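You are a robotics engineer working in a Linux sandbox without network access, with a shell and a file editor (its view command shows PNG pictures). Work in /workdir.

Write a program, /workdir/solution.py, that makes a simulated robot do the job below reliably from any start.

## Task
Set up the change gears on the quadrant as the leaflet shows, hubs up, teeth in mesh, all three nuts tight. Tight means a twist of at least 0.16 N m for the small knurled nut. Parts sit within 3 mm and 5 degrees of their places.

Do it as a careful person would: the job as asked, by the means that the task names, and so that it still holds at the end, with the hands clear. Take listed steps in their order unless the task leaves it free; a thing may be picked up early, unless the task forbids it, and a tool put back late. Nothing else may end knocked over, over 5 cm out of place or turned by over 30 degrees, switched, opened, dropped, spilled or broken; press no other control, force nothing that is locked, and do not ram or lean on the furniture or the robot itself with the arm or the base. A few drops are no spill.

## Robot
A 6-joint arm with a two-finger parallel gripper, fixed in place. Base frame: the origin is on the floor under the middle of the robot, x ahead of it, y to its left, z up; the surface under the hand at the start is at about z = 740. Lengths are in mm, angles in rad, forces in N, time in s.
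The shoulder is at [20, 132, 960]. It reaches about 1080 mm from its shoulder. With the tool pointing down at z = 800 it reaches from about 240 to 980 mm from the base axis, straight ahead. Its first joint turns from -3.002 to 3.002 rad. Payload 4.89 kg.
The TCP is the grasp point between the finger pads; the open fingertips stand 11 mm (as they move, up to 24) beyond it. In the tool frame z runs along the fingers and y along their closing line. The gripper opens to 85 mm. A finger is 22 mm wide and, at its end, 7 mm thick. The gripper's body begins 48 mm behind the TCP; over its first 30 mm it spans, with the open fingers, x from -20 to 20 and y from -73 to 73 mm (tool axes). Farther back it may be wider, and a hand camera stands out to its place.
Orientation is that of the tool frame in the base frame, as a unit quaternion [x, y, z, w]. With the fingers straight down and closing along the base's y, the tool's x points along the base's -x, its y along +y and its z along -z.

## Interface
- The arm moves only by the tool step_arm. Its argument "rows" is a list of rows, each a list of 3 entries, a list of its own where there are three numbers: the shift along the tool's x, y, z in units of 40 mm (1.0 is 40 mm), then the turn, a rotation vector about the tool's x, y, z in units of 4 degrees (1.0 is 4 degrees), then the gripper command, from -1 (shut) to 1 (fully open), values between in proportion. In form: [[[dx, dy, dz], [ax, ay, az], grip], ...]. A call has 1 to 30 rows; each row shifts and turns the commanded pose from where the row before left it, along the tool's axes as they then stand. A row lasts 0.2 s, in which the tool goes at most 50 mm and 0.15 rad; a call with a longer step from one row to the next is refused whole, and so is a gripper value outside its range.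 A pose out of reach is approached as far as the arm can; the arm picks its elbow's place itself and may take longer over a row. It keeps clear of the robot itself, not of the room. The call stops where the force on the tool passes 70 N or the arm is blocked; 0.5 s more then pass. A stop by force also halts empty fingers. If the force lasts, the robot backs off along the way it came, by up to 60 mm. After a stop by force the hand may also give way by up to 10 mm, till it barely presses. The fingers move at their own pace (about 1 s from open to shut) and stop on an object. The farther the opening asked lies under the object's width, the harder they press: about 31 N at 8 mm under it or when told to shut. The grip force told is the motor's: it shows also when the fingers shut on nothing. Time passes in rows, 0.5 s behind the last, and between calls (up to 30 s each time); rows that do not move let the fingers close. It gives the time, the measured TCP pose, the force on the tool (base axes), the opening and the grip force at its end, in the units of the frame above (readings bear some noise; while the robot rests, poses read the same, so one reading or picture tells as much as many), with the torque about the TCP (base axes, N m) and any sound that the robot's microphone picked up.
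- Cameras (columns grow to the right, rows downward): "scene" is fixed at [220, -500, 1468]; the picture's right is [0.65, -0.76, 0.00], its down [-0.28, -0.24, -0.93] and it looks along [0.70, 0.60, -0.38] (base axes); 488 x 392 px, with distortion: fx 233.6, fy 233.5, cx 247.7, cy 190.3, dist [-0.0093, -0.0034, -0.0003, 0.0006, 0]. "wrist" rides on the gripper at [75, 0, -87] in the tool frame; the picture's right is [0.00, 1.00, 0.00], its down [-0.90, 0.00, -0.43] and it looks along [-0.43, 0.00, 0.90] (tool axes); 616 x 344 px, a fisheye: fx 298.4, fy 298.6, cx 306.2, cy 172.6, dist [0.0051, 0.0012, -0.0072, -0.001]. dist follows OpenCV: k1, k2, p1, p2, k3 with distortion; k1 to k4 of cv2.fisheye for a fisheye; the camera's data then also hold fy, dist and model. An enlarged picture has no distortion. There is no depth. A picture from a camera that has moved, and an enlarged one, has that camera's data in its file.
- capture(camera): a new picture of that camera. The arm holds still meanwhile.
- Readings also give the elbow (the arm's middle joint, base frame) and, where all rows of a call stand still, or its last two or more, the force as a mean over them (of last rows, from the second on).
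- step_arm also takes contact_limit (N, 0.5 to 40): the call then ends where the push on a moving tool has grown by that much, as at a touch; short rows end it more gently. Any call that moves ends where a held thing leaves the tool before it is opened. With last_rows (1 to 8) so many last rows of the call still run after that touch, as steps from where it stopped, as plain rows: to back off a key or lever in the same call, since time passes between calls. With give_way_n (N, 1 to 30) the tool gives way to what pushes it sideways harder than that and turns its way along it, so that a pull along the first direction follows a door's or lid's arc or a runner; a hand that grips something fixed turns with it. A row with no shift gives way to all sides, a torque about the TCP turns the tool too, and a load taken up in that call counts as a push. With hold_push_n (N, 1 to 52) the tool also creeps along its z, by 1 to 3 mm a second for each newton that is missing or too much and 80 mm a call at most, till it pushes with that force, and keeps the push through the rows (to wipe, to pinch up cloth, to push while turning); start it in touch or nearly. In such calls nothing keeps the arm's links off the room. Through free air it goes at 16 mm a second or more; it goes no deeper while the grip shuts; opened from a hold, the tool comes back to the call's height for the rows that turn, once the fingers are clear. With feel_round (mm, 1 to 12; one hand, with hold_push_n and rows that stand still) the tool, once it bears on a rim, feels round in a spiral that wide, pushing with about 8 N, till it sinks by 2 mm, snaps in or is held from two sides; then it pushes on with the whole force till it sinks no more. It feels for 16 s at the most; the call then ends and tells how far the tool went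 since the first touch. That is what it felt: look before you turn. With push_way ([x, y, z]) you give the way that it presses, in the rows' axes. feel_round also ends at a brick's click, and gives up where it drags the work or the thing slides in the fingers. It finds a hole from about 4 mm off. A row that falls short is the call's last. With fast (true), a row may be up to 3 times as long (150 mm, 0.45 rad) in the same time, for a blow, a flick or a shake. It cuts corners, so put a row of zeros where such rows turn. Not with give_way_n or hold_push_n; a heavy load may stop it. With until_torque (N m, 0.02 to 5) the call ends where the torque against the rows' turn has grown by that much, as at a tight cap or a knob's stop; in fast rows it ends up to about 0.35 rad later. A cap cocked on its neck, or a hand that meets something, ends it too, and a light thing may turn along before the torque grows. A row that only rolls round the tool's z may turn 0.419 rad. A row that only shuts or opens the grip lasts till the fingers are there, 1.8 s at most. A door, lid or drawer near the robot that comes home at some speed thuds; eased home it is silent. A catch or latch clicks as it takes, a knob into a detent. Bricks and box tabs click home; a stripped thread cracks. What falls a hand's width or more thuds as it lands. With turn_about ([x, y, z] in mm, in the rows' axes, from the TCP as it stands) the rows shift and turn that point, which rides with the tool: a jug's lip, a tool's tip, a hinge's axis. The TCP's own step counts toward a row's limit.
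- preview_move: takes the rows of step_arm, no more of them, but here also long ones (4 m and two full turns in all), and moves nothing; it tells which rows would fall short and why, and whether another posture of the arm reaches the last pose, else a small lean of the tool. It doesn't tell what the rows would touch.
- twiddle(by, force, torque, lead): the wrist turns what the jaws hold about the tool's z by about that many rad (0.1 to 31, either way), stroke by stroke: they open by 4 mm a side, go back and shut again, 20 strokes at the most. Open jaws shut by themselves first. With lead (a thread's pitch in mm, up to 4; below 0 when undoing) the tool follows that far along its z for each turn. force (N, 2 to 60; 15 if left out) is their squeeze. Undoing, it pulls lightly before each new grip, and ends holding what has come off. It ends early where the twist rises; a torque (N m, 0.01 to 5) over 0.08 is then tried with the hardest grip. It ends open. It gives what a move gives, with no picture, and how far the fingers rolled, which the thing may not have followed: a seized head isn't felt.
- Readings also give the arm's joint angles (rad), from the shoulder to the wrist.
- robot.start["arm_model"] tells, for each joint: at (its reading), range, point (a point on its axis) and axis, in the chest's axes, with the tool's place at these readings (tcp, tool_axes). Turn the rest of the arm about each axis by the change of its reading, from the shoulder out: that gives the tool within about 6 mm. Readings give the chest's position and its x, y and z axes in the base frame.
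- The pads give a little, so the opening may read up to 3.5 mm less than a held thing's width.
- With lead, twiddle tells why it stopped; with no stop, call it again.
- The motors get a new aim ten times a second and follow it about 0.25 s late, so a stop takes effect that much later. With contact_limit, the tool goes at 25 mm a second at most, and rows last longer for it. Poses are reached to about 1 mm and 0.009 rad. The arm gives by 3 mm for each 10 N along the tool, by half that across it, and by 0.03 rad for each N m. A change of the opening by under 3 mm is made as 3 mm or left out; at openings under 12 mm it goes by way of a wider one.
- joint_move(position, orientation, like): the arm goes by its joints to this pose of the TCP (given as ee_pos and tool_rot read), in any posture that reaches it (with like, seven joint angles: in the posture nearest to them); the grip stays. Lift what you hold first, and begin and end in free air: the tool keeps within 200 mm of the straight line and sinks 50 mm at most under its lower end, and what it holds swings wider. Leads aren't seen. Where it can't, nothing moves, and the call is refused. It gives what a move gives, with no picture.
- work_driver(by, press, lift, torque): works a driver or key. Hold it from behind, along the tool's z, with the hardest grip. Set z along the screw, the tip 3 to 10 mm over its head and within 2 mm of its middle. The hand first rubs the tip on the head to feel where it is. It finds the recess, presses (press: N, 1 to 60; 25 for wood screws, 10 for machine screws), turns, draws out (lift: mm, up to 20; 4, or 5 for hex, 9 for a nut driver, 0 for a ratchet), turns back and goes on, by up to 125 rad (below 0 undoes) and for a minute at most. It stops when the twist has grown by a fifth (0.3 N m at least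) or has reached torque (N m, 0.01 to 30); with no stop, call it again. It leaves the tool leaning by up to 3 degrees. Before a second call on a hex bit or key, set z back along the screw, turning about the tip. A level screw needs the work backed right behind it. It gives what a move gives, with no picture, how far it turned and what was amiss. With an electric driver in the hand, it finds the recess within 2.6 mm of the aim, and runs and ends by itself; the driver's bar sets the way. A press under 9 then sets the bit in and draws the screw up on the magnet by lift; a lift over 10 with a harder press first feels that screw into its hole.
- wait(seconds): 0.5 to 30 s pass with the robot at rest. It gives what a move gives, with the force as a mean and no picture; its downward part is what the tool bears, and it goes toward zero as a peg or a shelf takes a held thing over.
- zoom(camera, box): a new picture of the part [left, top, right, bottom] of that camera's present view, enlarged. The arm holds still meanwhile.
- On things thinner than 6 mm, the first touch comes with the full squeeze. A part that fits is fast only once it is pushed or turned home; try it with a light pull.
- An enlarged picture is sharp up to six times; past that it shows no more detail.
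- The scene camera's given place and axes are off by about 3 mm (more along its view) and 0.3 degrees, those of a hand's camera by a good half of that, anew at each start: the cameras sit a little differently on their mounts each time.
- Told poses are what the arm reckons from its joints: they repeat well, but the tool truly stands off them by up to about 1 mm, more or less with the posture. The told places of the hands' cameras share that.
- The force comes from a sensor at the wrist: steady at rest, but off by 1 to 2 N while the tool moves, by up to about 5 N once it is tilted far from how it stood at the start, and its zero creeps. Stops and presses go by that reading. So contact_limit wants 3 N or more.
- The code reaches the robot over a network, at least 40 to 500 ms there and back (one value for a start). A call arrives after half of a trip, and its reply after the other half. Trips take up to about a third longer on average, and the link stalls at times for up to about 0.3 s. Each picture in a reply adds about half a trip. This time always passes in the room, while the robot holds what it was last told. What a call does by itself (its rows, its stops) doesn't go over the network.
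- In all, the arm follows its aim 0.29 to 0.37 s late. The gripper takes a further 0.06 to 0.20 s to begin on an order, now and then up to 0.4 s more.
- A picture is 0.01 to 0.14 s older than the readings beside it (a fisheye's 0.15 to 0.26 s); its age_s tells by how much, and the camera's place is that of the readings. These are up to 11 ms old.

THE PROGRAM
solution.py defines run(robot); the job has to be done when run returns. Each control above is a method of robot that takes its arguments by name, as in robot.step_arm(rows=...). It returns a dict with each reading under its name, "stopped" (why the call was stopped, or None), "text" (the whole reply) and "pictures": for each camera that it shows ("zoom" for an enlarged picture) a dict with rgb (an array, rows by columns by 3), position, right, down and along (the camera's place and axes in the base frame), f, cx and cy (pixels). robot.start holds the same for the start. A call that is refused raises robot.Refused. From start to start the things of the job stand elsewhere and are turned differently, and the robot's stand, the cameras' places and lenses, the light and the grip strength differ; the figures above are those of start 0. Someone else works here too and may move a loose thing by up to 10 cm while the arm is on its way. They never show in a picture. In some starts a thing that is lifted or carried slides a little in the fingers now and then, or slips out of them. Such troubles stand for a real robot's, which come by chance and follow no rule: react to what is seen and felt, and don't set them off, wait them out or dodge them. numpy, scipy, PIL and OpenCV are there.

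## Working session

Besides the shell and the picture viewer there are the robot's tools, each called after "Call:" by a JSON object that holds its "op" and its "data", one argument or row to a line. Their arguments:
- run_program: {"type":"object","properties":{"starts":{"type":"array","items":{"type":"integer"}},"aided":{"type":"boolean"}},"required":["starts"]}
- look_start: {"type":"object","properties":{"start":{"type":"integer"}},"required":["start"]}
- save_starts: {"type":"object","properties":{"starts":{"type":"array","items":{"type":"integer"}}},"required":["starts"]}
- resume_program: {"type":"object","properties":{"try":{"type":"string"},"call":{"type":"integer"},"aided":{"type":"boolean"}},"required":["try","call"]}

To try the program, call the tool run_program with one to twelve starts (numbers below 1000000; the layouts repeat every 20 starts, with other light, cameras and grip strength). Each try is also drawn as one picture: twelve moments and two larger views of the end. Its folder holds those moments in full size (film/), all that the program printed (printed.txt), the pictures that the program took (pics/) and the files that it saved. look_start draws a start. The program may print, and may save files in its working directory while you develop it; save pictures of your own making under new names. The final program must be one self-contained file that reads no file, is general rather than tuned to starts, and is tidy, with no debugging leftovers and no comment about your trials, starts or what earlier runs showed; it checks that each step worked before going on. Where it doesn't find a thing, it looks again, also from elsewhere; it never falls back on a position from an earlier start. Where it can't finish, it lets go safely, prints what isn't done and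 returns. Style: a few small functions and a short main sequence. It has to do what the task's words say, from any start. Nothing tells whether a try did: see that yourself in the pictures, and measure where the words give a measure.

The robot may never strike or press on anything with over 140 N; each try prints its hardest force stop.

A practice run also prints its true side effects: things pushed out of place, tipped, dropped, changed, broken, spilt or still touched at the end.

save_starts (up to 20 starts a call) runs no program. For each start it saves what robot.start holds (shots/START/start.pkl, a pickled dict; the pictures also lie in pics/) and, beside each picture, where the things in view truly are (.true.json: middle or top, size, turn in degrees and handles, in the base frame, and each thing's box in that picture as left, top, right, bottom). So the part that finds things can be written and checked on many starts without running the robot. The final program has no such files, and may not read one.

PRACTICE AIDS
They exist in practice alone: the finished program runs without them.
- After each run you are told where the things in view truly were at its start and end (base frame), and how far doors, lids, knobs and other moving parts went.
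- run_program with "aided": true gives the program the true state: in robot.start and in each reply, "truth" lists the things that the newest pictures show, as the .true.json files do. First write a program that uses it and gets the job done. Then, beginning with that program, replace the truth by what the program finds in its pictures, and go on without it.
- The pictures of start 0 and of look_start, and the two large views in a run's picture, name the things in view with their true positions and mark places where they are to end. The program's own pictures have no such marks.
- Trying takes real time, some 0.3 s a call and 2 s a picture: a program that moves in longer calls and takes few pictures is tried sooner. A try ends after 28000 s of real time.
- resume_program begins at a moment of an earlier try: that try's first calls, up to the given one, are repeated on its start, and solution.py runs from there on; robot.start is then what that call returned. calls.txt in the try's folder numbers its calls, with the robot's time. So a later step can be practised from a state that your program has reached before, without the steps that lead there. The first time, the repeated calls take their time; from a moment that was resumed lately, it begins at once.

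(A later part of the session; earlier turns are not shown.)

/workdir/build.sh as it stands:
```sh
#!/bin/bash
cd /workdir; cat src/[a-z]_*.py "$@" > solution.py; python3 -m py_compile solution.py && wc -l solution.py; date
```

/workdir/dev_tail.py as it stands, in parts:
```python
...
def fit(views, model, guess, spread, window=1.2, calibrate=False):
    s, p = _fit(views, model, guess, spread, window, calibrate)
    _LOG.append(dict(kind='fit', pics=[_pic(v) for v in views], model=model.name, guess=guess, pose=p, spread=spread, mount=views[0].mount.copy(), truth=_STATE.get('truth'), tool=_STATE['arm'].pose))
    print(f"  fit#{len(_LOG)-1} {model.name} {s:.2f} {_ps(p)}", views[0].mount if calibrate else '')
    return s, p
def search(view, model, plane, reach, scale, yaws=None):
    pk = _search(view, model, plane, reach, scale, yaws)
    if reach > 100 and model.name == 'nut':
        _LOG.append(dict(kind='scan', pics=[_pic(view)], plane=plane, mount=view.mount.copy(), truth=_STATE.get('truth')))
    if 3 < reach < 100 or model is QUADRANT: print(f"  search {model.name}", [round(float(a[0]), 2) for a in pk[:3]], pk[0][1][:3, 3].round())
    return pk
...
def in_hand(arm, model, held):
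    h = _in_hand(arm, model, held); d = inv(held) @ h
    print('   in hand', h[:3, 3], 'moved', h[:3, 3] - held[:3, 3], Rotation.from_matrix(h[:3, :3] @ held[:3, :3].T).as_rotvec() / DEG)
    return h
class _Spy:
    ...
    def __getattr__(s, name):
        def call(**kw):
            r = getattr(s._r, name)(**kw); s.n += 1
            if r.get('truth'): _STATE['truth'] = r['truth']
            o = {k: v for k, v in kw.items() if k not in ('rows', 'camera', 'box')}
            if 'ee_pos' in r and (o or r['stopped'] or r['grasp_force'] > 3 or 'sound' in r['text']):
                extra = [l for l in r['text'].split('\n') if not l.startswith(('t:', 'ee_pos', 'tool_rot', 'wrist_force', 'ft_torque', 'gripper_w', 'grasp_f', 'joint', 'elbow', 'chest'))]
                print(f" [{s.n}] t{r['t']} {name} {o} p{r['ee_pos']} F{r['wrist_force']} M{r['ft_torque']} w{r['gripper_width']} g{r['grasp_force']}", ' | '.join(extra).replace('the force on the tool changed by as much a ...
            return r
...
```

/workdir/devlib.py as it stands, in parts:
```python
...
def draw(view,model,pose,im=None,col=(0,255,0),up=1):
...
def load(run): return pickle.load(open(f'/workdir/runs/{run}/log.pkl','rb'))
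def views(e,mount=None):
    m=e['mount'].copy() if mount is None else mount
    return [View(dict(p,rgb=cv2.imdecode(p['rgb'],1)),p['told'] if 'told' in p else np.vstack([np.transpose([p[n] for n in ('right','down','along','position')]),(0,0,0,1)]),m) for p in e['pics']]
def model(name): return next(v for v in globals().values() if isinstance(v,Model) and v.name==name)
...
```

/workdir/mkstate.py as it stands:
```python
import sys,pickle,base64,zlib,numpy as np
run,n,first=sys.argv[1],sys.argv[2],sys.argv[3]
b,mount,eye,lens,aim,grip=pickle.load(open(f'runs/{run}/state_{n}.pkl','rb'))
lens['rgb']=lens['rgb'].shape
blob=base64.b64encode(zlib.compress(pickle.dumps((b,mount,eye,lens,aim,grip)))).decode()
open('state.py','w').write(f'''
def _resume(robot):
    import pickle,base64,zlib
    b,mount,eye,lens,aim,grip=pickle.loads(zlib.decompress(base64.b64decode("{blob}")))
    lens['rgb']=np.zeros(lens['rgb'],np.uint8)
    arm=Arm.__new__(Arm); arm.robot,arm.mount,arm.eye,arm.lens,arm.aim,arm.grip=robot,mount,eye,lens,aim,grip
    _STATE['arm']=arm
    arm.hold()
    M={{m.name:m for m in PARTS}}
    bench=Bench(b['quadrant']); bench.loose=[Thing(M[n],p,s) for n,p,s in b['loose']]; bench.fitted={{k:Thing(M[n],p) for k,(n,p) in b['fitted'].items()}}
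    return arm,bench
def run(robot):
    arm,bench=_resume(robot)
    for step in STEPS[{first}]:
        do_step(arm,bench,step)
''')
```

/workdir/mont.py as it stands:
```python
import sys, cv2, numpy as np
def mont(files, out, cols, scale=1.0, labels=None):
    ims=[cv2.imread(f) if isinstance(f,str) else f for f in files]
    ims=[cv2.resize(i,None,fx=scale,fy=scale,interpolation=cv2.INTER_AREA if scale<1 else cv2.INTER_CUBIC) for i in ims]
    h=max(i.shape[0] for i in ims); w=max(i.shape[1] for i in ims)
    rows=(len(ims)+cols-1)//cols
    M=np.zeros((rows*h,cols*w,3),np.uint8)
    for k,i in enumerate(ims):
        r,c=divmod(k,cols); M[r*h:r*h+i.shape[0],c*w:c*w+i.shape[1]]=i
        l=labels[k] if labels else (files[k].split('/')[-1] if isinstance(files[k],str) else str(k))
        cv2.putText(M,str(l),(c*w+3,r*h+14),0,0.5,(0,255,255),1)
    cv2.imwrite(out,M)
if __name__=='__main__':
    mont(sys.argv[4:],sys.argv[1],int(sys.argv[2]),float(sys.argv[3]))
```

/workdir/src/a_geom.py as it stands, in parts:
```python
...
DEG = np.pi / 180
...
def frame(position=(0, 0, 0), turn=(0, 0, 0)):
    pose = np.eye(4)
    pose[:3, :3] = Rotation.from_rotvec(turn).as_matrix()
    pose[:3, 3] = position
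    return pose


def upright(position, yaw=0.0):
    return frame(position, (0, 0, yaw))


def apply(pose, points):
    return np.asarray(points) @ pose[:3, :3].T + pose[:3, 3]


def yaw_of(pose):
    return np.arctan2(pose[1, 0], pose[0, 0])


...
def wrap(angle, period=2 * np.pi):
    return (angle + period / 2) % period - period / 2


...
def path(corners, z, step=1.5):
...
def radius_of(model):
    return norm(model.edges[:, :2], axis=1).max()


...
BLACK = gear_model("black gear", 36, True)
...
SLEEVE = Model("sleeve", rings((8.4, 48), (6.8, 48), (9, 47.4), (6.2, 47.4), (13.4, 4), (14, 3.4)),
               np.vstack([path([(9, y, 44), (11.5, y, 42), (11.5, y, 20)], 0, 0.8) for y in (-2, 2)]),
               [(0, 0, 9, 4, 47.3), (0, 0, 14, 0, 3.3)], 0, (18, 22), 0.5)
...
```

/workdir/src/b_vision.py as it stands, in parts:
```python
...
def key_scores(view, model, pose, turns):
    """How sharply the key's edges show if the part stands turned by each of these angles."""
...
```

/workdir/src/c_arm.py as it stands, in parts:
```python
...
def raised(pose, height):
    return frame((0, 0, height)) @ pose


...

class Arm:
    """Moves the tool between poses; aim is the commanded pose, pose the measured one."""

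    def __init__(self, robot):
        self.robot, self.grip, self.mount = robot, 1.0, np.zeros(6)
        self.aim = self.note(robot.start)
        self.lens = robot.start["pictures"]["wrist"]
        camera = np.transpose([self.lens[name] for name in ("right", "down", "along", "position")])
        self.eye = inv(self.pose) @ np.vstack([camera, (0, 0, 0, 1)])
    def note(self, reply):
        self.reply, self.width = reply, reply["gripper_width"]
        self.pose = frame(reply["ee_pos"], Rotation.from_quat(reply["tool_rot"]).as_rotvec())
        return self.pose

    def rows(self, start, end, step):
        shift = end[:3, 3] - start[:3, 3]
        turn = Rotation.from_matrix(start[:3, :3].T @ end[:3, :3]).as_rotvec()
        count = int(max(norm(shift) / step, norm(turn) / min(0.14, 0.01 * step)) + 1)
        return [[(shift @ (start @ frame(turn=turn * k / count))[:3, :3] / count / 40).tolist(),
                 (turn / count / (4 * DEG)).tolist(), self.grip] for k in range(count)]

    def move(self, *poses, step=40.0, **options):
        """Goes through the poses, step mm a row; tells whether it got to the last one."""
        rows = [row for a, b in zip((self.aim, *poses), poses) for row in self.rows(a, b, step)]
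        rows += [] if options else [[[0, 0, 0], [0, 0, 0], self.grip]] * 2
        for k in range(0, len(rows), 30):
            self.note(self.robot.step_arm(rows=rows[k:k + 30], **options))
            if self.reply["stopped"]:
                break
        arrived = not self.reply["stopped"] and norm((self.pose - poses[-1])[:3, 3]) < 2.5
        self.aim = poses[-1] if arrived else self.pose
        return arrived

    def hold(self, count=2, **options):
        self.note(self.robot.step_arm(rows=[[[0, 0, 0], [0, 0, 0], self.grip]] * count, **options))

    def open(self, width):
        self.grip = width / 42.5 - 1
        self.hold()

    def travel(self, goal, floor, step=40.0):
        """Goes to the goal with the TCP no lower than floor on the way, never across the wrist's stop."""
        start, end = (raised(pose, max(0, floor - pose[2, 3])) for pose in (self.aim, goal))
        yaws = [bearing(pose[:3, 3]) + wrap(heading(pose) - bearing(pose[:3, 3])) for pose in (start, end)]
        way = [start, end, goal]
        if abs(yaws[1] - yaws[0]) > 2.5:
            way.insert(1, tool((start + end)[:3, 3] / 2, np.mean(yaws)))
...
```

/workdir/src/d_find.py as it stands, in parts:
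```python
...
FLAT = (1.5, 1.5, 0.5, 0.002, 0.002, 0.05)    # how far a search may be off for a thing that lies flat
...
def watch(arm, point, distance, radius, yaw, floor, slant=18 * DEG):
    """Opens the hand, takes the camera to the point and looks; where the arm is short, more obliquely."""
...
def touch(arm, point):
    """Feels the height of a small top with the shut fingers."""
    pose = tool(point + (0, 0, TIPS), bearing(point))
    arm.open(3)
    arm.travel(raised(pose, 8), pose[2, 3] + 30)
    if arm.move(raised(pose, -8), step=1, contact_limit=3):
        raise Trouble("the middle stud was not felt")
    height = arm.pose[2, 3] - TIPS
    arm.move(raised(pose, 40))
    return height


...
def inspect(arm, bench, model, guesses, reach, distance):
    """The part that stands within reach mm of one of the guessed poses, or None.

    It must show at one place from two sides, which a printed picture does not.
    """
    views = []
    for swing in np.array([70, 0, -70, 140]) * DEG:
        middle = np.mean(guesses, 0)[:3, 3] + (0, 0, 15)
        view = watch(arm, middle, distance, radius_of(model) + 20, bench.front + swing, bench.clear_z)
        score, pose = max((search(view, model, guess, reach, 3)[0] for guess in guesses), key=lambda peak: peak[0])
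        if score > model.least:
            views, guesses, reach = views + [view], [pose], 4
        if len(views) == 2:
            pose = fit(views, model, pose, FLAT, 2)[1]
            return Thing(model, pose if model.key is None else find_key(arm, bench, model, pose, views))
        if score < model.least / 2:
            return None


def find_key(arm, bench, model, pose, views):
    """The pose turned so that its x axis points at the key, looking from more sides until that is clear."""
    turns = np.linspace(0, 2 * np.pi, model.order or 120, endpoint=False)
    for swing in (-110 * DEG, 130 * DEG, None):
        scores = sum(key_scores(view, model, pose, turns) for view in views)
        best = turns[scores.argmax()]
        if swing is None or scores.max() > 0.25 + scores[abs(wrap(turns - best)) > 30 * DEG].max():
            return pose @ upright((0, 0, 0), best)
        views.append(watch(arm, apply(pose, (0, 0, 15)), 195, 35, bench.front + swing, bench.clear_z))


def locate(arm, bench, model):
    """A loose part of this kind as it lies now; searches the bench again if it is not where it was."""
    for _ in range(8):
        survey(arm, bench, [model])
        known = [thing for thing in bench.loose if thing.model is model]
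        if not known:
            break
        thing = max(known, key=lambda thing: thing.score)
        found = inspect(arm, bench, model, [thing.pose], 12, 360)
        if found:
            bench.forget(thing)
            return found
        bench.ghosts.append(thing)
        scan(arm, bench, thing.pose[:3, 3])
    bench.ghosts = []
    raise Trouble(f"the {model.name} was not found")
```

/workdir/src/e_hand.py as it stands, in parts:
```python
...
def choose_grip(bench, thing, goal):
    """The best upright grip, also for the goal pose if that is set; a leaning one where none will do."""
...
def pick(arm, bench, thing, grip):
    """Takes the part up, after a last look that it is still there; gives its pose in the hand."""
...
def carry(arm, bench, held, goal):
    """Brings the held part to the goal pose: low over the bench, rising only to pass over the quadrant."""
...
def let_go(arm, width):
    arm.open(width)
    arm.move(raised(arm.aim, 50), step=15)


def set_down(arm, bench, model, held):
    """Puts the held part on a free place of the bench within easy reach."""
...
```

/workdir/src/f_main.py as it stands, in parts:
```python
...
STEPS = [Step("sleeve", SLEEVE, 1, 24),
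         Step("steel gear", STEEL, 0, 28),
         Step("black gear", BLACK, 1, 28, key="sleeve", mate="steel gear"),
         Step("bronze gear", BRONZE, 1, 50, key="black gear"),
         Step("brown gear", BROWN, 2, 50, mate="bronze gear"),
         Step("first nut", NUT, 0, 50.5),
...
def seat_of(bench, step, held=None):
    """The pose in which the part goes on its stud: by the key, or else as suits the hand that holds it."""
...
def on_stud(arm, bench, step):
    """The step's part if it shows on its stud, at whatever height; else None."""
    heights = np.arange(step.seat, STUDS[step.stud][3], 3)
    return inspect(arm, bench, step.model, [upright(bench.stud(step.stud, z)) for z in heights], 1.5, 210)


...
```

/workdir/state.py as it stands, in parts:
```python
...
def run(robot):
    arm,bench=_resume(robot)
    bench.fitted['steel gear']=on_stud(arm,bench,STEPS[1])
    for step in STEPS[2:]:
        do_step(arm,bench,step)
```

Call:
{"op": "run_program", "data": {
  "starts": [20,21,22,24,25,26,27,29,30,31],
  "aided": true
}}

```text
start 20: the program ran to its end; ended at 34 s after 13 calls; force stops 0; side effects: none; picture: runs/012_start20/film.png
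truly, at the start (base frame, mm): keyed sleeve middle [557.0, 531.0, 764.0], turned -141.0 degrees; bright steel gear middle [748.0, 425.0, 751.0], turned -160.0 degrees; black keyed gear middle [697.0, 169.0, 751.0], turned 24.0 degrees; bronze keyed gear middle [548.0, 142.0, 751.0], turned 32.0 degrees; brown fibre gear middle [441.0, 611.0, 751.0], turned -63.0 degrees; small knurled nut middle [474.0, 113.0, 746.0], turned -73.0 degrees; small knurled nut middle [699.0, 31.0, 746.0], turned -20.0 degrees; small knurled nut middle [651.0, 39.0, 746.0], turned 99.0 degrees
truly, at the end (base frame, mm): keyed sleeve middle [557.0, 531.0, 764.0], turned -141.0 degrees; bright steel gear middle [748.0, 425.0, 751.0], turned -160.0 degrees; black keyed gear middle [697.0, 169.0, 751.0], turned 24.0 degrees; bronze keyed gear middle [548.0, 142.0, 751.0], turned 32.0 degrees; brown fibre gear middle [441.0, 611.0, 751.0], turned -63.0 degrees; small knurled nut middle [474.0, 113.0, 746.0], turned -73.0 degrees; small knurled nut middle [699.0, 31.0, 746.0], turned -20.0 degrees; small knurled nut middle [651.0, 39.0, 746.0], turned 99.0 degrees
cpu 1

start 21: the program ran to its end; ended at 31 s after 13 calls; force stops 0; side effects: none; picture: runs/012_start21/film.png
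truly, at the start (base frame, mm): keyed sleeve middle [821.0, -408.0, 764.0], turned 4.0 degrees; bright steel gear middle [859.0, -203.0, 751.0], turned 82.0 degrees; black keyed gear middle [576.0, -212.0, 751.0], turned 24.0 degrees; bronze keyed gear middle [1066.0, -161.0, 751.0], turned 135.0 degrees; brown fibre gear middle [874.0, 38.0, 751.0], turned -26.0 degrees; small knurled nut middle [717.0, -429.0, 746.0], turned -143.0 degrees; small knurled nut middle [644.0, -272.0, 746.0], turned -148.0 degrees; small knurled nut middle [564.0, -401.0, 746.0], turned -55.0 degrees
truly, at the end (base frame, mm): keyed sleeve middle [821.0, -408.0, 764.0], turned 4.0 degrees; bright steel gear middle [859.0, -203.0, 751.0], turned 82.0 degrees; black keyed gear middle [576.0, -212.0, 751.0], turned 24.0 degrees; bronze keyed gear middle [1066.0, -161.0, 751.0], turned 135.0 degrees; brown fibre gear middle [874.0, 38.0, 751.0], turned -26.0 degrees; small knurled nut middle [717.0, -429.0, 746.0], turned -143.0 degrees; small knurled nut middle [644.0, -272.0, 746.0], turned -148.0 degrees; small knurled nut middle [564.0, -401.0, 746.0], turned -55.0 degrees; leaflet middle [880.0, -608.0, 873.0], turned -132.0 degrees
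cpu 1

start 22: the program ran to its end; ended at 29 s after 13 calls; force stops 0; side effects: none; picture: runs/012_start22/film.png
truly, at the start (base frame, mm): keyed sleeve middle [527.0, -490.0, 764.0], turned -33.0 degrees; bright steel gear middle [726.0, -287.0, 751.0], turned 134.0 degrees; black keyed gear middle [518.0, -645.0, 751.0], turned -41.0 degrees; bronze keyed gear middle [894.0, -347.0, 751.0], turned -95.0 degrees; brown fibre gear middle [909.0, -206.0, 751.0], turned 18.0 degrees; small knurled nut middle [545.0, -335.0, 746.0], turned 156.0 degrees; small knurled nut middle [582.0, -386.0, 746.0], turned -119.0 degrees; small knurled nut middle [452.0, -545.0, 746.0], turned 117.0 degrees
truly, at the end (base frame, mm): keyed sleeve middle [527.0, -490.0, 764.0], turned -33.0 degrees; bright steel gear middle [726.0, -287.0, 751.0], turned 134.0 degrees; black keyed gear middle [518.0, -645.0, 751.0], turned -41.0 degrees; bronze keyed gear middle [894.0, -347.0, 751.0], turned -95.0 degrees; brown fibre gear middle [909.0, -206.0, 751.0], turned 18.0 degrees; small knurled nut middle [545.0, -335.0, 746.0], turned 156.0 degrees; small knurled nut middle [582.0, -386.0, 746.0], turned -119.0 degrees; small knurled nut middle [452.0, -545.0, 746.0], turned 117.0 degrees; leaflet middle [800.0, -686.0, 873.0], turned -121.0 degrees
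cpu 1

start 24: the program ran to its end; ended at 30 s after 13 calls; force stops 0; side effects: none; picture: runs/012_start24/film.png
truly, at the start (base frame, mm): keyed sleeve middle [730.0, -135.0, 764.0], turned -170.0 degrees; bright steel gear middle [631.0, -289.0, 751.0], turned 31.0 degrees; black keyed gear middle [459.0, -427.0, 751.0], turned 102.0 degrees; bronze keyed gear middle [869.0, -238.0, 751.0], turned -50.0 degrees; brown fibre gear middle [823.0, -85.0, 751.0], turned 89.0 degrees; small knurled nut middle [656.0, -216.0, 746.0], turned -156.0 degrees; small knurled nut middle [678.0, -443.0, 746.0], turned 9.0 degrees; small knurled nut middle [660.0, -682.0, 746.0], turned 128.0 degrees
truly, at the end (base frame, mm): keyed sleeve middle [730.0, -135.0, 764.0], turned -170.0 degrees; bright steel gear middle [631.0, -289.0, 751.0], turned 31.0 degrees; black keyed gear middle [459.0, -427.0, 751.0], turned 102.0 degrees; bronze keyed gear middle [869.0, -238.0, 751.0], turned -50.0 degrees; brown fibre gear middle [823.0, -85.0, 751.0], turned 89.0 degrees; small knurled nut middle [656.0, -216.0, 746.0], turned -156.0 degrees; small knurled nut middle [678.0, -443.0, 746.0], turned 9.0 degrees; small knurled nut middle [660.0, -682.0, 746.0], turned 128.0 degrees
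cpu 1

start 25: the program ran to its end; ended at 32 s after 13 calls; force stops 0; side effects: none; picture: runs/012_start25/film.png
truly, at the start (base frame, mm): keyed sleeve middle [535.0, -204.0, 764.0], turned 115.0 degrees; bright steel gear middle [790.0, -411.0, 751.0], turned -95.0 degrees; black keyed gear middle [484.0, -537.0, 751.0], turned -10.0 degrees; bronze keyed gear middle [639.0, -204.0, 751.0], turned -71.0 degrees; brown fibre gear middle [955.0, -229.0, 751.0], turned 149.0 degrees; small knurled nut middle [557.0, -405.0, 746.0], turned 152.0 degrees; small knurled nut middle [647.0, -483.0, 746.0], turned 99.0 degrees; small knurled nut middle [747.0, -482.0, 746.0], turned -119.0 degrees
truly, at the end (base frame, mm): keyed sleeve middle [535.0, -204.0, 764.0], turned 115.0 degrees; bright steel gear middle [790.0, -411.0, 751.0], turned -95.0 degrees; black keyed gear middle [484.0, -537.0, 751.0], turned -10.0 degrees; bronze keyed gear middle [639.0, -204.0, 751.0], turned -71.0 degrees; brown fibre gear middle [955.0, -229.0, 751.0], turned 149.0 degrees; small knurled nut middle [557.0, -405.0, 746.0], turned 152.0 degrees; small knurled nut middle [647.0, -483.0, 746.0], turned 99.0 degrees; small knurled nut middle [747.0, -482.0, 746.0], turned -119.0 degrees
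cpu 1

start 26: the program ran to its end; ended at 30 s after 13 calls; force stops 0; side effects: none; picture: runs/012_start26/film.png
truly, at the start (base frame, mm): keyed sleeve middle [647.0, 408.0, 764.0], turned 14.0 degrees; bright steel gear middle [579.0, 411.0, 751.0], turned -92.0 degrees; black keyed gear middle [777.0, -27.0, 751.0], turned -177.0 degrees; bronze keyed gear middle [758.0, 345.0, 751.0], turned -117.0 degrees; brown fibre gear middle [678.0, 495.0, 751.0], turned -178.0 degrees; small knurled nut middle [722.0, 279.0, 746.0], turned 23.0 degrees; small knurled nut middle [508.0, -17.0, 746.0], turned -105.0 degrees; small knurled nut middle [785.0, 116.0, 746.0], turned -159.0 degrees
truly, at the end (base frame, mm): keyed sleeve middle [647.0, 408.0, 764.0], turned 14.0 degrees; bright steel gear middle [579.0, 411.0, 751.0], turned -92.0 degrees; black keyed gear middle [777.0, -27.0, 751.0], turned -177.0 degrees; bronze keyed gear middle [758.0, 345.0, 751.0], turned -117.0 degrees; brown fibre gear middle [678.0, 495.0, 751.0], turned -178.0 degrees; small knurled nut middle [722.0, 279.0, 746.0], turned 23.0 degrees; small knurled nut middle [508.0, -17.0, 746.0], turned -105.0 degrees; small knurled nut middle [785.0, 116.0, 746.0], turned -159.0 degrees; leaflet middle [962.0, 247.0, 873.0], turned -91.0 degrees
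cpu 1

start 27: the program ran to its end; ended at 34 s after 13 calls; force stops 0; side effects: none; picture: runs/012_start27/film.png
truly, at the start (base frame, mm): keyed sleeve middle [539.0, -217.0, 764.0], turned 87.0 degrees; bright steel gear middle [722.0, -311.0, 751.0], turned 43.0 degrees; black keyed gear middle [614.0, -500.0, 751.0], turned -164.0 degrees; bronze keyed gear middle [757.0, -420.0, 751.0], turned 125.0 degrees; brown fibre gear middle [957.0, -131.0, 751.0], turned 118.0 degrees; small knurled nut middle [584.0, -245.0, 746.0], turned -55.0 degrees; small knurled nut middle [461.0, -571.0, 746.0], turned -156.0 degrees; small knurled nut middle [512.0, -696.0, 746.0], turned 33.0 degrees
truly, at the end (base frame, mm): keyed sleeve middle [539.0, -217.0, 764.0], turned 87.0 degrees; bright steel gear middle [722.0, -311.0, 751.0], turned 43.0 degrees; black keyed gear middle [614.0, -500.0, 751.0], turned -164.0 degrees; bronze keyed gear middle [757.0, -420.0, 751.0], turned 125.0 degrees; brown fibre gear middle [957.0, -131.0, 751.0], turned 118.0 degrees; small knurled nut middle [584.0, -245.0, 746.0], turned -55.0 degrees; small knurled nut middle [512.0, -696.0, 746.0], turned 33.0 degrees
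cpu 1

start 29: the program ran to its end; ended at 30 s after 13 calls; force stops 0; side effects: none; picture: runs/012_start29/film.png
truly, at the start (base frame, mm): keyed sleeve middle [486.0, -141.0, 764.0], turned -134.0 degrees; bright steel gear middle [771.0, -339.0, 751.0], turned 24.0 degrees; black keyed gear middle [570.0, -527.0, 751.0], turned 45.0 degrees; bronze keyed gear middle [623.0, -7.0, 751.0], turned -135.0 degrees; brown fibre gear middle [925.0, -147.0, 751.0], turned 62.0 degrees; small knurled nut middle [634.0, -475.0, 746.0], turned -42.0 degrees; small knurled nut middle [370.0, -430.0, 746.0], turned -111.0 degrees; small knurled nut middle [419.0, -527.0, 746.0], turned -173.0 degrees
truly, at the end (base frame, mm): keyed sleeve middle [486.0, -141.0, 764.0], turned -134.0 degrees; bright steel gear middle [771.0, -339.0, 751.0], turned 24.0 degrees; black keyed gear middle [570.0, -527.0, 751.0], turned 45.0 degrees; bronze keyed gear middle [623.0, -7.0, 751.0], turned -135.0 degrees; brown fibre gear middle [925.0, -147.0, 751.0], turned 62.0 degrees; small knurled nut middle [634.0, -475.0, 746.0], turned -42.0 degrees; small knurled nut middle [370.0, -430.0, 746.0], turned -111.0 degrees; small knurled nut middle [419.0, -527.0, 746.0], turned -173.0 degrees
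cpu 1

start 30: the program ran to its end; ended at 28 s after 13 calls; force stops 0; side effects: none; picture: runs/012_start30/film.png
truly, at the start (base frame, mm): keyed sleeve middle [554.0, -297.0, 764.0], turned 30.0 degrees; bright steel gear middle [781.0, -413.0, 751.0], turned -107.0 degrees; black keyed gear middle [727.0, -513.0, 751.0], turned 75.0 degrees; bronze keyed gear middle [905.0, -310.0, 751.0], turned 123.0 degrees; brown fibre gear middle [785.0, -157.0, 751.0], turned -104.0 degrees; small knurled nut middle [825.0, -353.0, 746.0], turned 9.0 degrees; small knurled nut middle [556.0, -465.0, 746.0], turned -177.0 degrees; small knurled nut middle [450.0, -643.0, 746.0], turned -96.0 degrees
truly, at the end (base frame, mm): keyed sleeve middle [554.0, -297.0, 764.0], turned 30.0 degrees; bright steel gear middle [781.0, -413.0, 751.0], turned -107.0 degrees; black keyed gear middle [727.0, -513.0, 751.0], turned 75.0 degrees; bronze keyed gear middle [905.0, -310.0, 751.0], turned 123.0 degrees; brown fibre gear middle [785.0, -157.0, 751.0], turned -104.0 degrees; small knurled nut middle [825.0, -353.0, 746.0], turned 9.0 degrees; small knurled nut middle [556.0, -465.0, 746.0], turned -177.0 degrees; small knurled nut middle [450.0, -643.0, 746.0], turned -96.0 degrees
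cpu 1

start 31: the program ran to its end; ended at 30 s after 13 calls; force stops 0; side effects: none; picture: runs/012_start31/film.png
truly, at the start (base frame, mm): keyed sleeve middle [500.0, 186.0, 764.0], turned 37.0 degrees; bright steel gear middle [750.0, 185.0, 751.0], turned -163.0 degrees; black keyed gear middle [556.0, -178.0, 751.0], turned 99.0 degrees; bronze keyed gear middle [516.0, 547.0, 751.0], turned -131.0 degrees; brown fibre gear middle [817.0, 491.0, 751.0], turned 177.0 degrees; small knurled nut middle [573.0, -69.0, 746.0], turned -73.0 degrees; small knurled nut middle [773.0, 85.0, 746.0], turned -26.0 degrees; small knurled nut middle [457.0, 116.0, 746.0], turned -59.0 degrees
truly, at the end (base frame, mm): keyed sleeve middle [500.0, 186.0, 764.0], turned 37.0 degrees; bright steel gear middle [750.0, 185.0, 751.0], turned -163.0 degrees; black keyed gear middle [556.0, -178.0, 751.0], turned 99.0 degrees; bronze keyed gear middle [516.0, 547.0, 751.0], turned -131.0 degrees; brown fibre gear middle [817.0, 491.0, 751.0], turned 177.0 degrees; small knurled nut middle [573.0, -69.0, 746.0], turned -73.0 degrees; small knurled nut middle [773.0, 85.0, 746.0], turned -26.0 degrees; small knurled nut middle [457.0, 116.0, 746.0], turned -59.0 degrees; leaflet middle [909.0, 124.0, 873.0], turned -91.0 degrees
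cpu 1
```

```bash
cd /workdir; cat > t2.py <<'E'
from devlib import *
ims=[];lab=[]
for r in sorted(glob.glob('runs/012_*')):
    e=load(r[5:])[0]
    for k in (0,1,3,4):
        pic,d,sl,sw=e['out'][k]
        v=views(dict(pics=[pic],mount=np.zeros(6)))[0]
        im=draw(v,None,None); ims.append(cv2.resize(im,(200,200),interpolation=cv2.INTER_AREA)); lab.append(f'{r[-2:]} {d} {sl}')
mont(ims,'v/a.png',8,1,lab)
E
python3 t2.py
```

```text
(no output)
```

View /workdir/v/a.png

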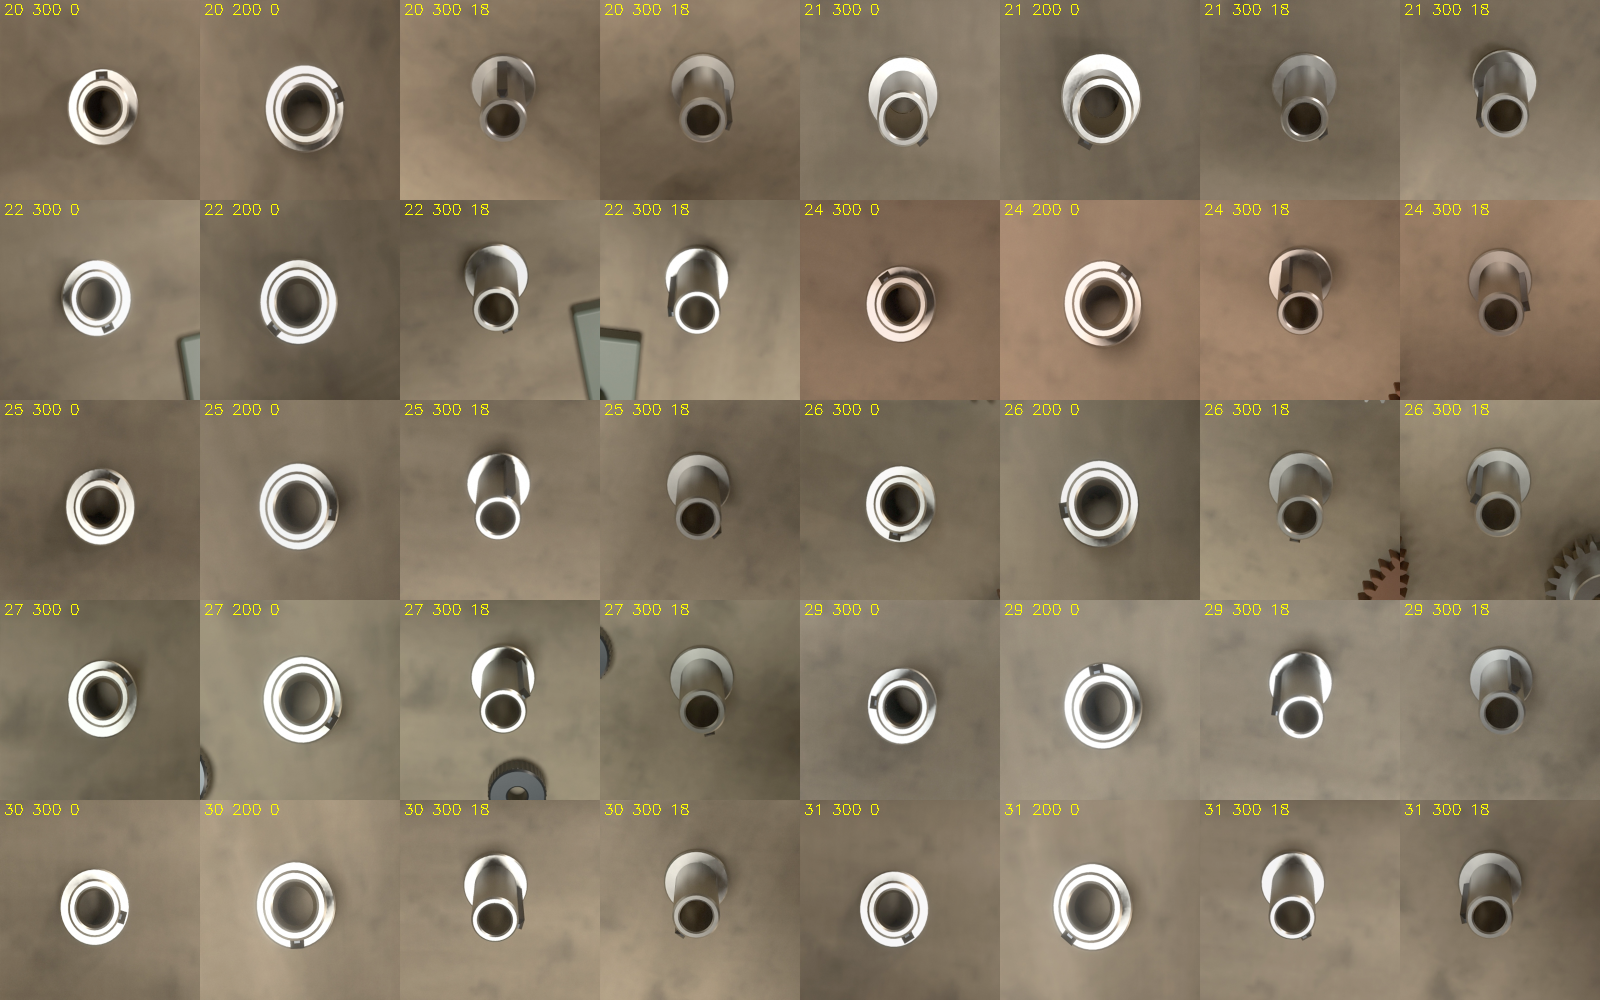

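```bash
cd /workdir && python3 - <<'E'
p='src/a_geom.py'; s=open(p).read()
s=s.replace("np.vstack([path([(9, y, 44), (11.5, y, 42), (11.5, y, 20)], 0, 0.8) for y in (-2, 2)]),","np.vstack([path([(9.4, y), (11.4, y)], 43, 0.3) for y in (-2, 2)]),")
open(p,'w').write(s)
E
cat > t2.py <<'E'
from devlib import *
turns=np.linspace(0,2*np.pi,120,endpoint=False)
for r in sorted(glob.glob('runs/012_*')):
    e=load(r[5:])[0]; S=[]
    for pic,d,sl,sw in e['out']:
        v=views(dict(pics=[pic],mount=np.zeros(6)))[0]
        sc,p=search(v,SLEEVE,upright(e['p'],e['yaw']*DEG),8,3)[0]
        sh,p=fit([v],SLEEVE,p,(1.5,1.5,2,.005,.005,.001))
        S.append(key_scores(v,SLEEVE,p,turns))
    def f(s):
        b=turns[s.argmax()]; return f"{wrap(b)/DEG:4.0f} {s.max():.2f}/{s[abs(wrap(turns-b))>30*DEG].max():.2f}"
    print(r[-2:],' | '.join(f(s) for s in S),'||',f(S[0]+S[4]),'|',f(S[0]+S[2]+S[4]))
E
python3 t2.py
```

```text
20    0 1.00/0.88 |    0 0.98/0.58 |    0 1.00/0.43 |    0 0.99/0.49 |   -3 0.69/0.41 | -165 0.55/0.53 ||    0 1.56/0.97 |    0 2.56/1.20
21    0 0.87/0.35 |    0 0.92/0.39 |    0 0.99/0.38 |    0 0.59/0.56 |    3 0.74/0.59 |    0 0.87/0.49 ||    0 1.42/0.86 |    0 2.41/1.06
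22    0 0.99/0.86 |    0 0.98/0.33 |    0 0.98/0.06 |  102 0.57/0.52 |    0 0.62/0.60 |   -3 0.81/0.50 ||    0 1.61/1.11 |    0 2.59/1.15
24    0 1.00/0.55 |    0 0.99/0.58 |    0 0.94/0.47 |   21 0.96/0.52 |   -3 0.91/0.22 |    0 0.56/0.55 ||    0 1.79/0.61 |    0 2.73/0.94
25    0 0.79/0.45 |    0 0.74/0.56 |    0 0.81/0.52 |  -24 0.75/0.60 |    0 0.62/0.59 |    3 0.89/0.57 ||    0 1.41/0.64 |    0 2.22/1.10
26    0 1.00/0.79 |    0 0.99/0.58 |    0 0.94/0.38 |    0 0.51/0.48 |    0 0.88/0.45 |   -3 0.68/0.59 ||    0 1.88/0.86 |    0 2.82/1.01
27    0 0.64/0.58 |    0 0.99/0.41 |    0 1.00/0.75 |    0 0.82/0.57 |    0 0.51/0.51 |    0 0.94/0.62 ||    0 1.15/0.69 |    0 2.14/1.22
29    0 1.00/0.54 |    0 1.00/0.73 |    0 0.99/0.55 | -135 0.61/0.59 |    0 0.91/0.50 |  117 0.60/0.50 ||    0 1.91/0.63 |    0 2.90/1.10
30    0 1.00/0.17 |    0 0.98/0.60 |    0 0.99/0.22 |   -3 0.66/0.50 |    0 0.64/0.53 |    0 0.98/0.57 ||    0 1.63/0.60 |    0 2.63/0.65
31    0 1.00/0.12 |    0 0.99/0.51 |    0 0.99/0.28 |    3 0.57/0.55 |    3 0.83/0.46 |   -3 0.74/0.49 ||    0 1.71/0.50 |    0 2.70/0.53
```

```bash
cd /workdir && python3 - <<'E'
p='src/c_arm.py'; s=open(p).read()
a=s.index('    def rows('); b=s.index('    def hold(')
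s=s[:a]+'''    def move(self, *poses, step=40.0, **options):
        """Goes through the poses, step mm a row; tells whether it got to the last one."""
        way = [self.aim] + [pose for a, b in zip((self.aim, *poses), poses) for pose in between(a, b, step)]
        way += [] if options else way[-1:] * 2
        for first in range(0, len(way) - 1, 30):
            part = way[first:first + 31]
            self.send([inv(a) @ b for a, b in zip(part, part[1:])], **options)
            self.aim = part[-1]
            if self.reply["stopped"]:    # the commanded pose stays on the way, as far as the tool got
                fine = [pose for a, b in zip(part, part[1:]) for pose in between(a, b, step / 10)]
                self.aim = min(fine, key=lambda pose: norm((pose - self.pose) * (30, 30, 30, 1)))
                return False
        return norm((self.pose - self.aim)[:3, 3]) < 6

    def send(self, changes, **options):
        rows = [[(change[:3, 3] / 40).tolist(), (turn_of(change) / (4 * DEG)).tolist(), self.grip] for change in changes]
        self.note(self.robot.step_arm(rows=rows, **options))

    def anchor(self):
        """In free air: commands the aim outright, after calls that leave the commanded pose unknown."""
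        with suppress(self.robot.Refused):
            self.note(self.robot.joint_move(position=self.aim[:3, 3].tolist(), like=self.reply["joint angles"],
                                            orientation=Rotation.from_matrix(self.aim[:3, :3]).as_quat().tolist()))

'''+s[s.index('    def open('):]
s=s.replace("        self.hold()\n","        self.send([np.eye(4)] * 2)\n")
s=s.replace('''class Arm:''','''def between(start, end, step):
    """Evenly spaced poses after start, up to end."""
    shift, turn = (end - start)[:3, 3], turn_of(inv(start) @ end)
    count = int(max(norm(shift) / step, norm(turn) / min(0.14, 0.01 * step)) + 1)
    return [frame(shift * k / count) @ start @ frame(turn=turn * k / count) for k in range(1, count + 1)]


class Arm:''')
open(p,'w').write(s)
p='src/a_geom.py'; s=open(p).read()
s=s.replace('''def yaw_of(pose):''','''def turn_of(pose):
    return Rotation.from_matrix(pose[:3, :3]).as_rotvec()


def yaw_of(pose):''')
open(p,'w').write(s)

p='src/d_find.py'; s=open(p).read()
s=s.replace("    arm.move(raised(pose, 40))\n","    arm.move(raised(pose, 40))\n    arm.anchor()\n")
s=s.replace('''    for swing in np.array([70, 0, -70, 140]) * DEG:
        middle = np.mean(guesses, 0)[:3, 3] + (0, 0, 15)
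        view = watch(arm, middle, distance, radius_of(model) + 20, bench.front + swing, bench.clear_z)
''','''    for swing, slant in np.array([(70, 20), (0, 0), (-70, 20), (140, 20)]) * DEG:
        middle = np.mean(guesses, 0)[:3, 3] + (0, 0, 20)
        view = watch(arm, middle, distance, radius_of(model) + 20, bench.front + swing, bench.clear_z, slant)
''')
a=s.index('def find_key('); b=s.index('def locate(')
s=s[:a]+'''def find_key(arm, bench, model, pose, views):
    """The pose turned so that its x axis points at the key; looks straight down until that is clear."""
    turns = np.linspace(0, 2 * np.pi, model.order or 120, endpoint=False)
    for swing in (-90 * DEG, 110 * DEG, None):
        scores = sum(key_scores(view, model, fit([view], model, pose, FLAT)[1], turns) for view in views)
        best = turns[scores.argmax()]
        if swing is None or scores.max() > 0.7 + scores[abs(wrap(turns - best)) > 30 * DEG].max():
            return pose @ upright((0, 0, 0), best)
        views.append(watch(arm, apply(pose, (0, 0, 20)), 260, radius_of(model) + 10, bench.front + swing, bench.clear_z, 0))


'''+s[b:]
open(p,'w').write(s)
p='src/e_hand.py'; s=open(p).read()
s=s.replace("    arm.move(raised(arm.aim, 50), step=15)\n","    arm.move(raised(arm.aim, 50), step=15)\n    arm.anchor()\n")
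open(p,'w').write(s)
p='mkstate.py'; s=open(p).read()
s=s.replace("arm.hold()","arm.send([np.eye(4)]*2); print(list(arm.reply))")
open(p,'w').write(s)
p='dev_tail.py'; s=open(p).read()
s=s.replace("if k not in ('rows', 'camera', 'box')}","if k not in ('rows', 'camera', 'box', 'position', 'orientation', 'like')}")
s=s.replace("if 'ee_pos' in r and (o or","if 'ee_pos' in r and (o or name == 'joint_move' or")
open(p,'w').write(s)
E
python3 - <<'E'
import pickle
d=pickle.load(open('/workdir/shots/0/start.pkl','rb')); print({k:(v if k not in('pictures','text','arm_model','truth') else '..') for k,v in d.items()})
E
```

```text
{'stopped': None, 'text': '..', 't': 0.0, 'ee_pos': [520.9, 279.9, 1094.3], 'tool_rot': [0.0, 1.0, 0.0, 0.0], 'wrist_force': [0.0, 0.0, 0.0], 'ft_torque': [0.0, 0.0, 0.0], 'gripper_width': 85.1, 'grasp_force': 0.1, 'joint angles': [0.295, 0.079, 0.0, 1.614, 1.693, 1.571, 0.295], 'elbow': [90.0, 16.0, 1384.0], 'chest position': [-0.0, 0.1, 959.7], 'chest axes': [[1.0, 0.0, 0.0], [0.0, 1.0, 0.0], [0.0, 0.0, 1.0]], 'pictures': '..', 'arm_model': '..'}
```

```bash
cd /workdir && python3 mkstate.py 010_start42 84 "2:" && python3 - <<'E'
s=open('/workdir/state.py').read()
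s=s.replace("    for step in STEPS[","""    arm.anchor()
    bench.fitted['steel gear']=on_stud(arm,bench,STEPS[1]); bench.fitted['sleeve']=on_stud(arm,bench,STEPS[0])
    step=STEPS[2]; thing=locate(arm,bench,BLACK)
    held=pick(arm,bench,thing,choose_grip(bench,thing,seat_of(bench,step))); seat=seat_of(bench,step)
    carry(arm,bench,held,raised(seat,71)); held=in_hand(arm,BLACK,held)
    def where(): p=inv(seat)@arm.pose@held; print('      at',p[:3,3],round(yaw_of(p)/DEG,1))
    for off,turn,how in [(1.2,0,'feel'),(2.5,0,'feel'),(1.2,0,'push'),(2.0,0,'circle'),(0,8,'push'),(0,14,'circle')]:
        print('  --',off,turn,how)
        g=seat@upright((0,off,0),turn*DEG)
        arm.move(raised(g,51)@inv(held),step=5); arm.move(raised(g,25)@inv(held),step=2,contact_limit=8); where()
        if how=='feel': arm.send([np.eye(4)]*3,hold_push_n=8,feel_round=4)
        if how=='push': arm.send([np.eye(4)]*10,hold_push_n=14,give_way_n=3)
        if how=='circle':
            a=np.linspace(0,4*np.pi,29); P=[np.eye(4)]+[upright((r*np.cos(t),r*np.sin(t),0),r*3*DEG*np.sin(1.5*t)) for r,t in zip(np.linspace(.7,2,29),a)]+[np.eye(4)]
            arm.send([inv(x)@y for x,y in zip(P,P[1:])],hold_push_n=7)
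        where(); arm.aim=arm.pose
        arm.move(raised(arm.aim,seat[2,3]+71-(arm.pose@held)[2,3]),step=6,contact_limit=20); arm.anchor()
    held=in_hand(arm,BLACK,held); set_down(arm,bench,BLACK,held)
    bench.fitted['steel gear']=on_stud(arm,bench,STEPS[1]); bench.fitted['sleeve']=on_stud(arm,bench,STEPS[0])
    for step in STEPS[""")
open('/workdir/state.py','w').write(s)
E
./build.sh state.py dev_tail.py
```

```text
880 solution.py
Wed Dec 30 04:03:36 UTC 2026
```

Call:
{"op": "resume_program", "data": {
  "try": "010_start42",
  "call": 84,
  "aided": true
}}

```text
start 42: the program crashed; ended at 1349 s after 291 calls; force stops 0; side effects: none; picture: runs/013_start42/film.png
truly, at the start (base frame, mm): keyed sleeve middle [527.0, -490.0, 764.0], turned -33.0 degrees; bright steel gear middle [726.0, -287.0, 751.0], turned 134.0 degrees; black keyed gear middle [518.0, -645.0, 751.0], turned -41.0 degrees; bronze keyed gear middle [894.0, -347.0, 751.0], turned -95.0 degrees; brown fibre gear middle [908.0, -206.0, 751.0], turned 18.0 degrees; small knurled nut middle [545.0, -335.0, 746.0], turned 156.0 degrees; small knurled nut middle [582.0, -386.0, 746.0], turned -119.0 degrees; small knurled nut middle [452.0, -546.0, 746.0], turned 117.0 degrees
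truly, at the end (base frame, mm): gear grease tin middle [601.0, -1025.0, 775.0], turned -35.0 degrees
ead': 1.25} p[668.3, -446.4, 856.9] F[0.4, 0.3, 0.5] M[-0.06, 0.03, -0.03] w38.8 g0.0 mean force: [0.51, 0.32, 0.37] | fingers rolled: 18.5 | strokes: 7
   height [ 2.87 -1.14 92.78]
 [237] t1100.8 twiddle {'by': 25, 'force': 15, 'torque': 0.25, 'lead': 1.25} p[667.3, -446.2, 857.7] F[0.4, 0.1, 0.2] M[0.0, 0.05, -0.04] w38.8 g0.0 mean force: [0.47, 0.07, 0.34] | fingers rolled: 15.708 | strokes: 6
   height [ 3.68 -2.17 93.58]
 [239] t1165.3 twiddle {'by': 25, 'force': 15, 'torque': 0.25, 'lead': 1.25} p[665.9, -445.1, 860.7] F[1.0, 0.4, 0.6] M[-0.04, 0.14, -0.02] w38.8 g0.0 mean force: [0.76, 0.44, 0.65] | fingers rolled: 15.708 | strokes: 6
   height [ 4.06 -4.02 96.58]
 [241] t1205.7 twiddle {'by': 25, 'force': 15, 'torque': 0.25, 'lead': 1.25} p[666.0, -444.0, 862.7] F[0.3, 0.1, 0.5] M[-0.02, 0.03, -0.03] w0.0 g22.5 mean force: [0.35, 0.28, 0.42] | fingers rolled: 3.473 | strokes: 3 | stopped: the grip shut on nothing
   height [ 3.29 -4.54 98.57]
 [243] t1208.8 twiddle {'by': 25, 'force': 15, 'torque': 0.25, 'lead': 1.25} p[666.0, -444.0, 862.7] F[0.5, 0.3, 0.5] M[-0.05, 0.04, -0.03] w0.0 g22.6 mean force: [0.36, 0.24, 0.42] | fingers rolled: 0.0 | strokes: 0 | stopped: the jaws are shut, and hold nothing
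   height [ 3.29 -4.54 98.57]
 [247] t1214.7 joint_move {} p[665.8, -444.0, 913.0] F[0.2, 0.3, 0.6] M[-0.04, 0.0, -0.03] w36.0 g0.0 
  search nut [0.51] [ 671. -445.  818.]
  search nut [0.51] [ 671. -445.  818.]
  search nut [0.42, 0.09, 0.07] [ 711. -715.  740.]
  search nut [0.33, 0.09, 0.08] [ 704. -705.  740.]
  search nut [0.43, 0.09, 0.07] [ 712. -716.  740.]
  search nut [0.42, 0.07, 0.07] [ 716. -715.  740.]
cpu 60
Traceback (most recent call last):
  File "solution.py", line 879, in run
    try: _run(_Spy(robot))
         ~~~~^^^^^^^^^^^^^
  File "solution.py", line 823, in run
    do_step(arm,bench,step)
    ~~~~~~~^^^^^^^^^^^^^^^^
  File "solution.py", line 850, in do_step
    return _attempt(arm, bench, step)
  File "solution.py", line 776, in do_step
    attempt(arm, bench, step, thing or locate(arm, bench, step.model))
                                       ~~~~~~^^^^^^^^^^^^^^^^^^^^^^^^
  File "solution.py", line 552, in locate
    raise Trouble(f"the {model.name} was not found")
<run_path>.Trouble: the nut was not found
```

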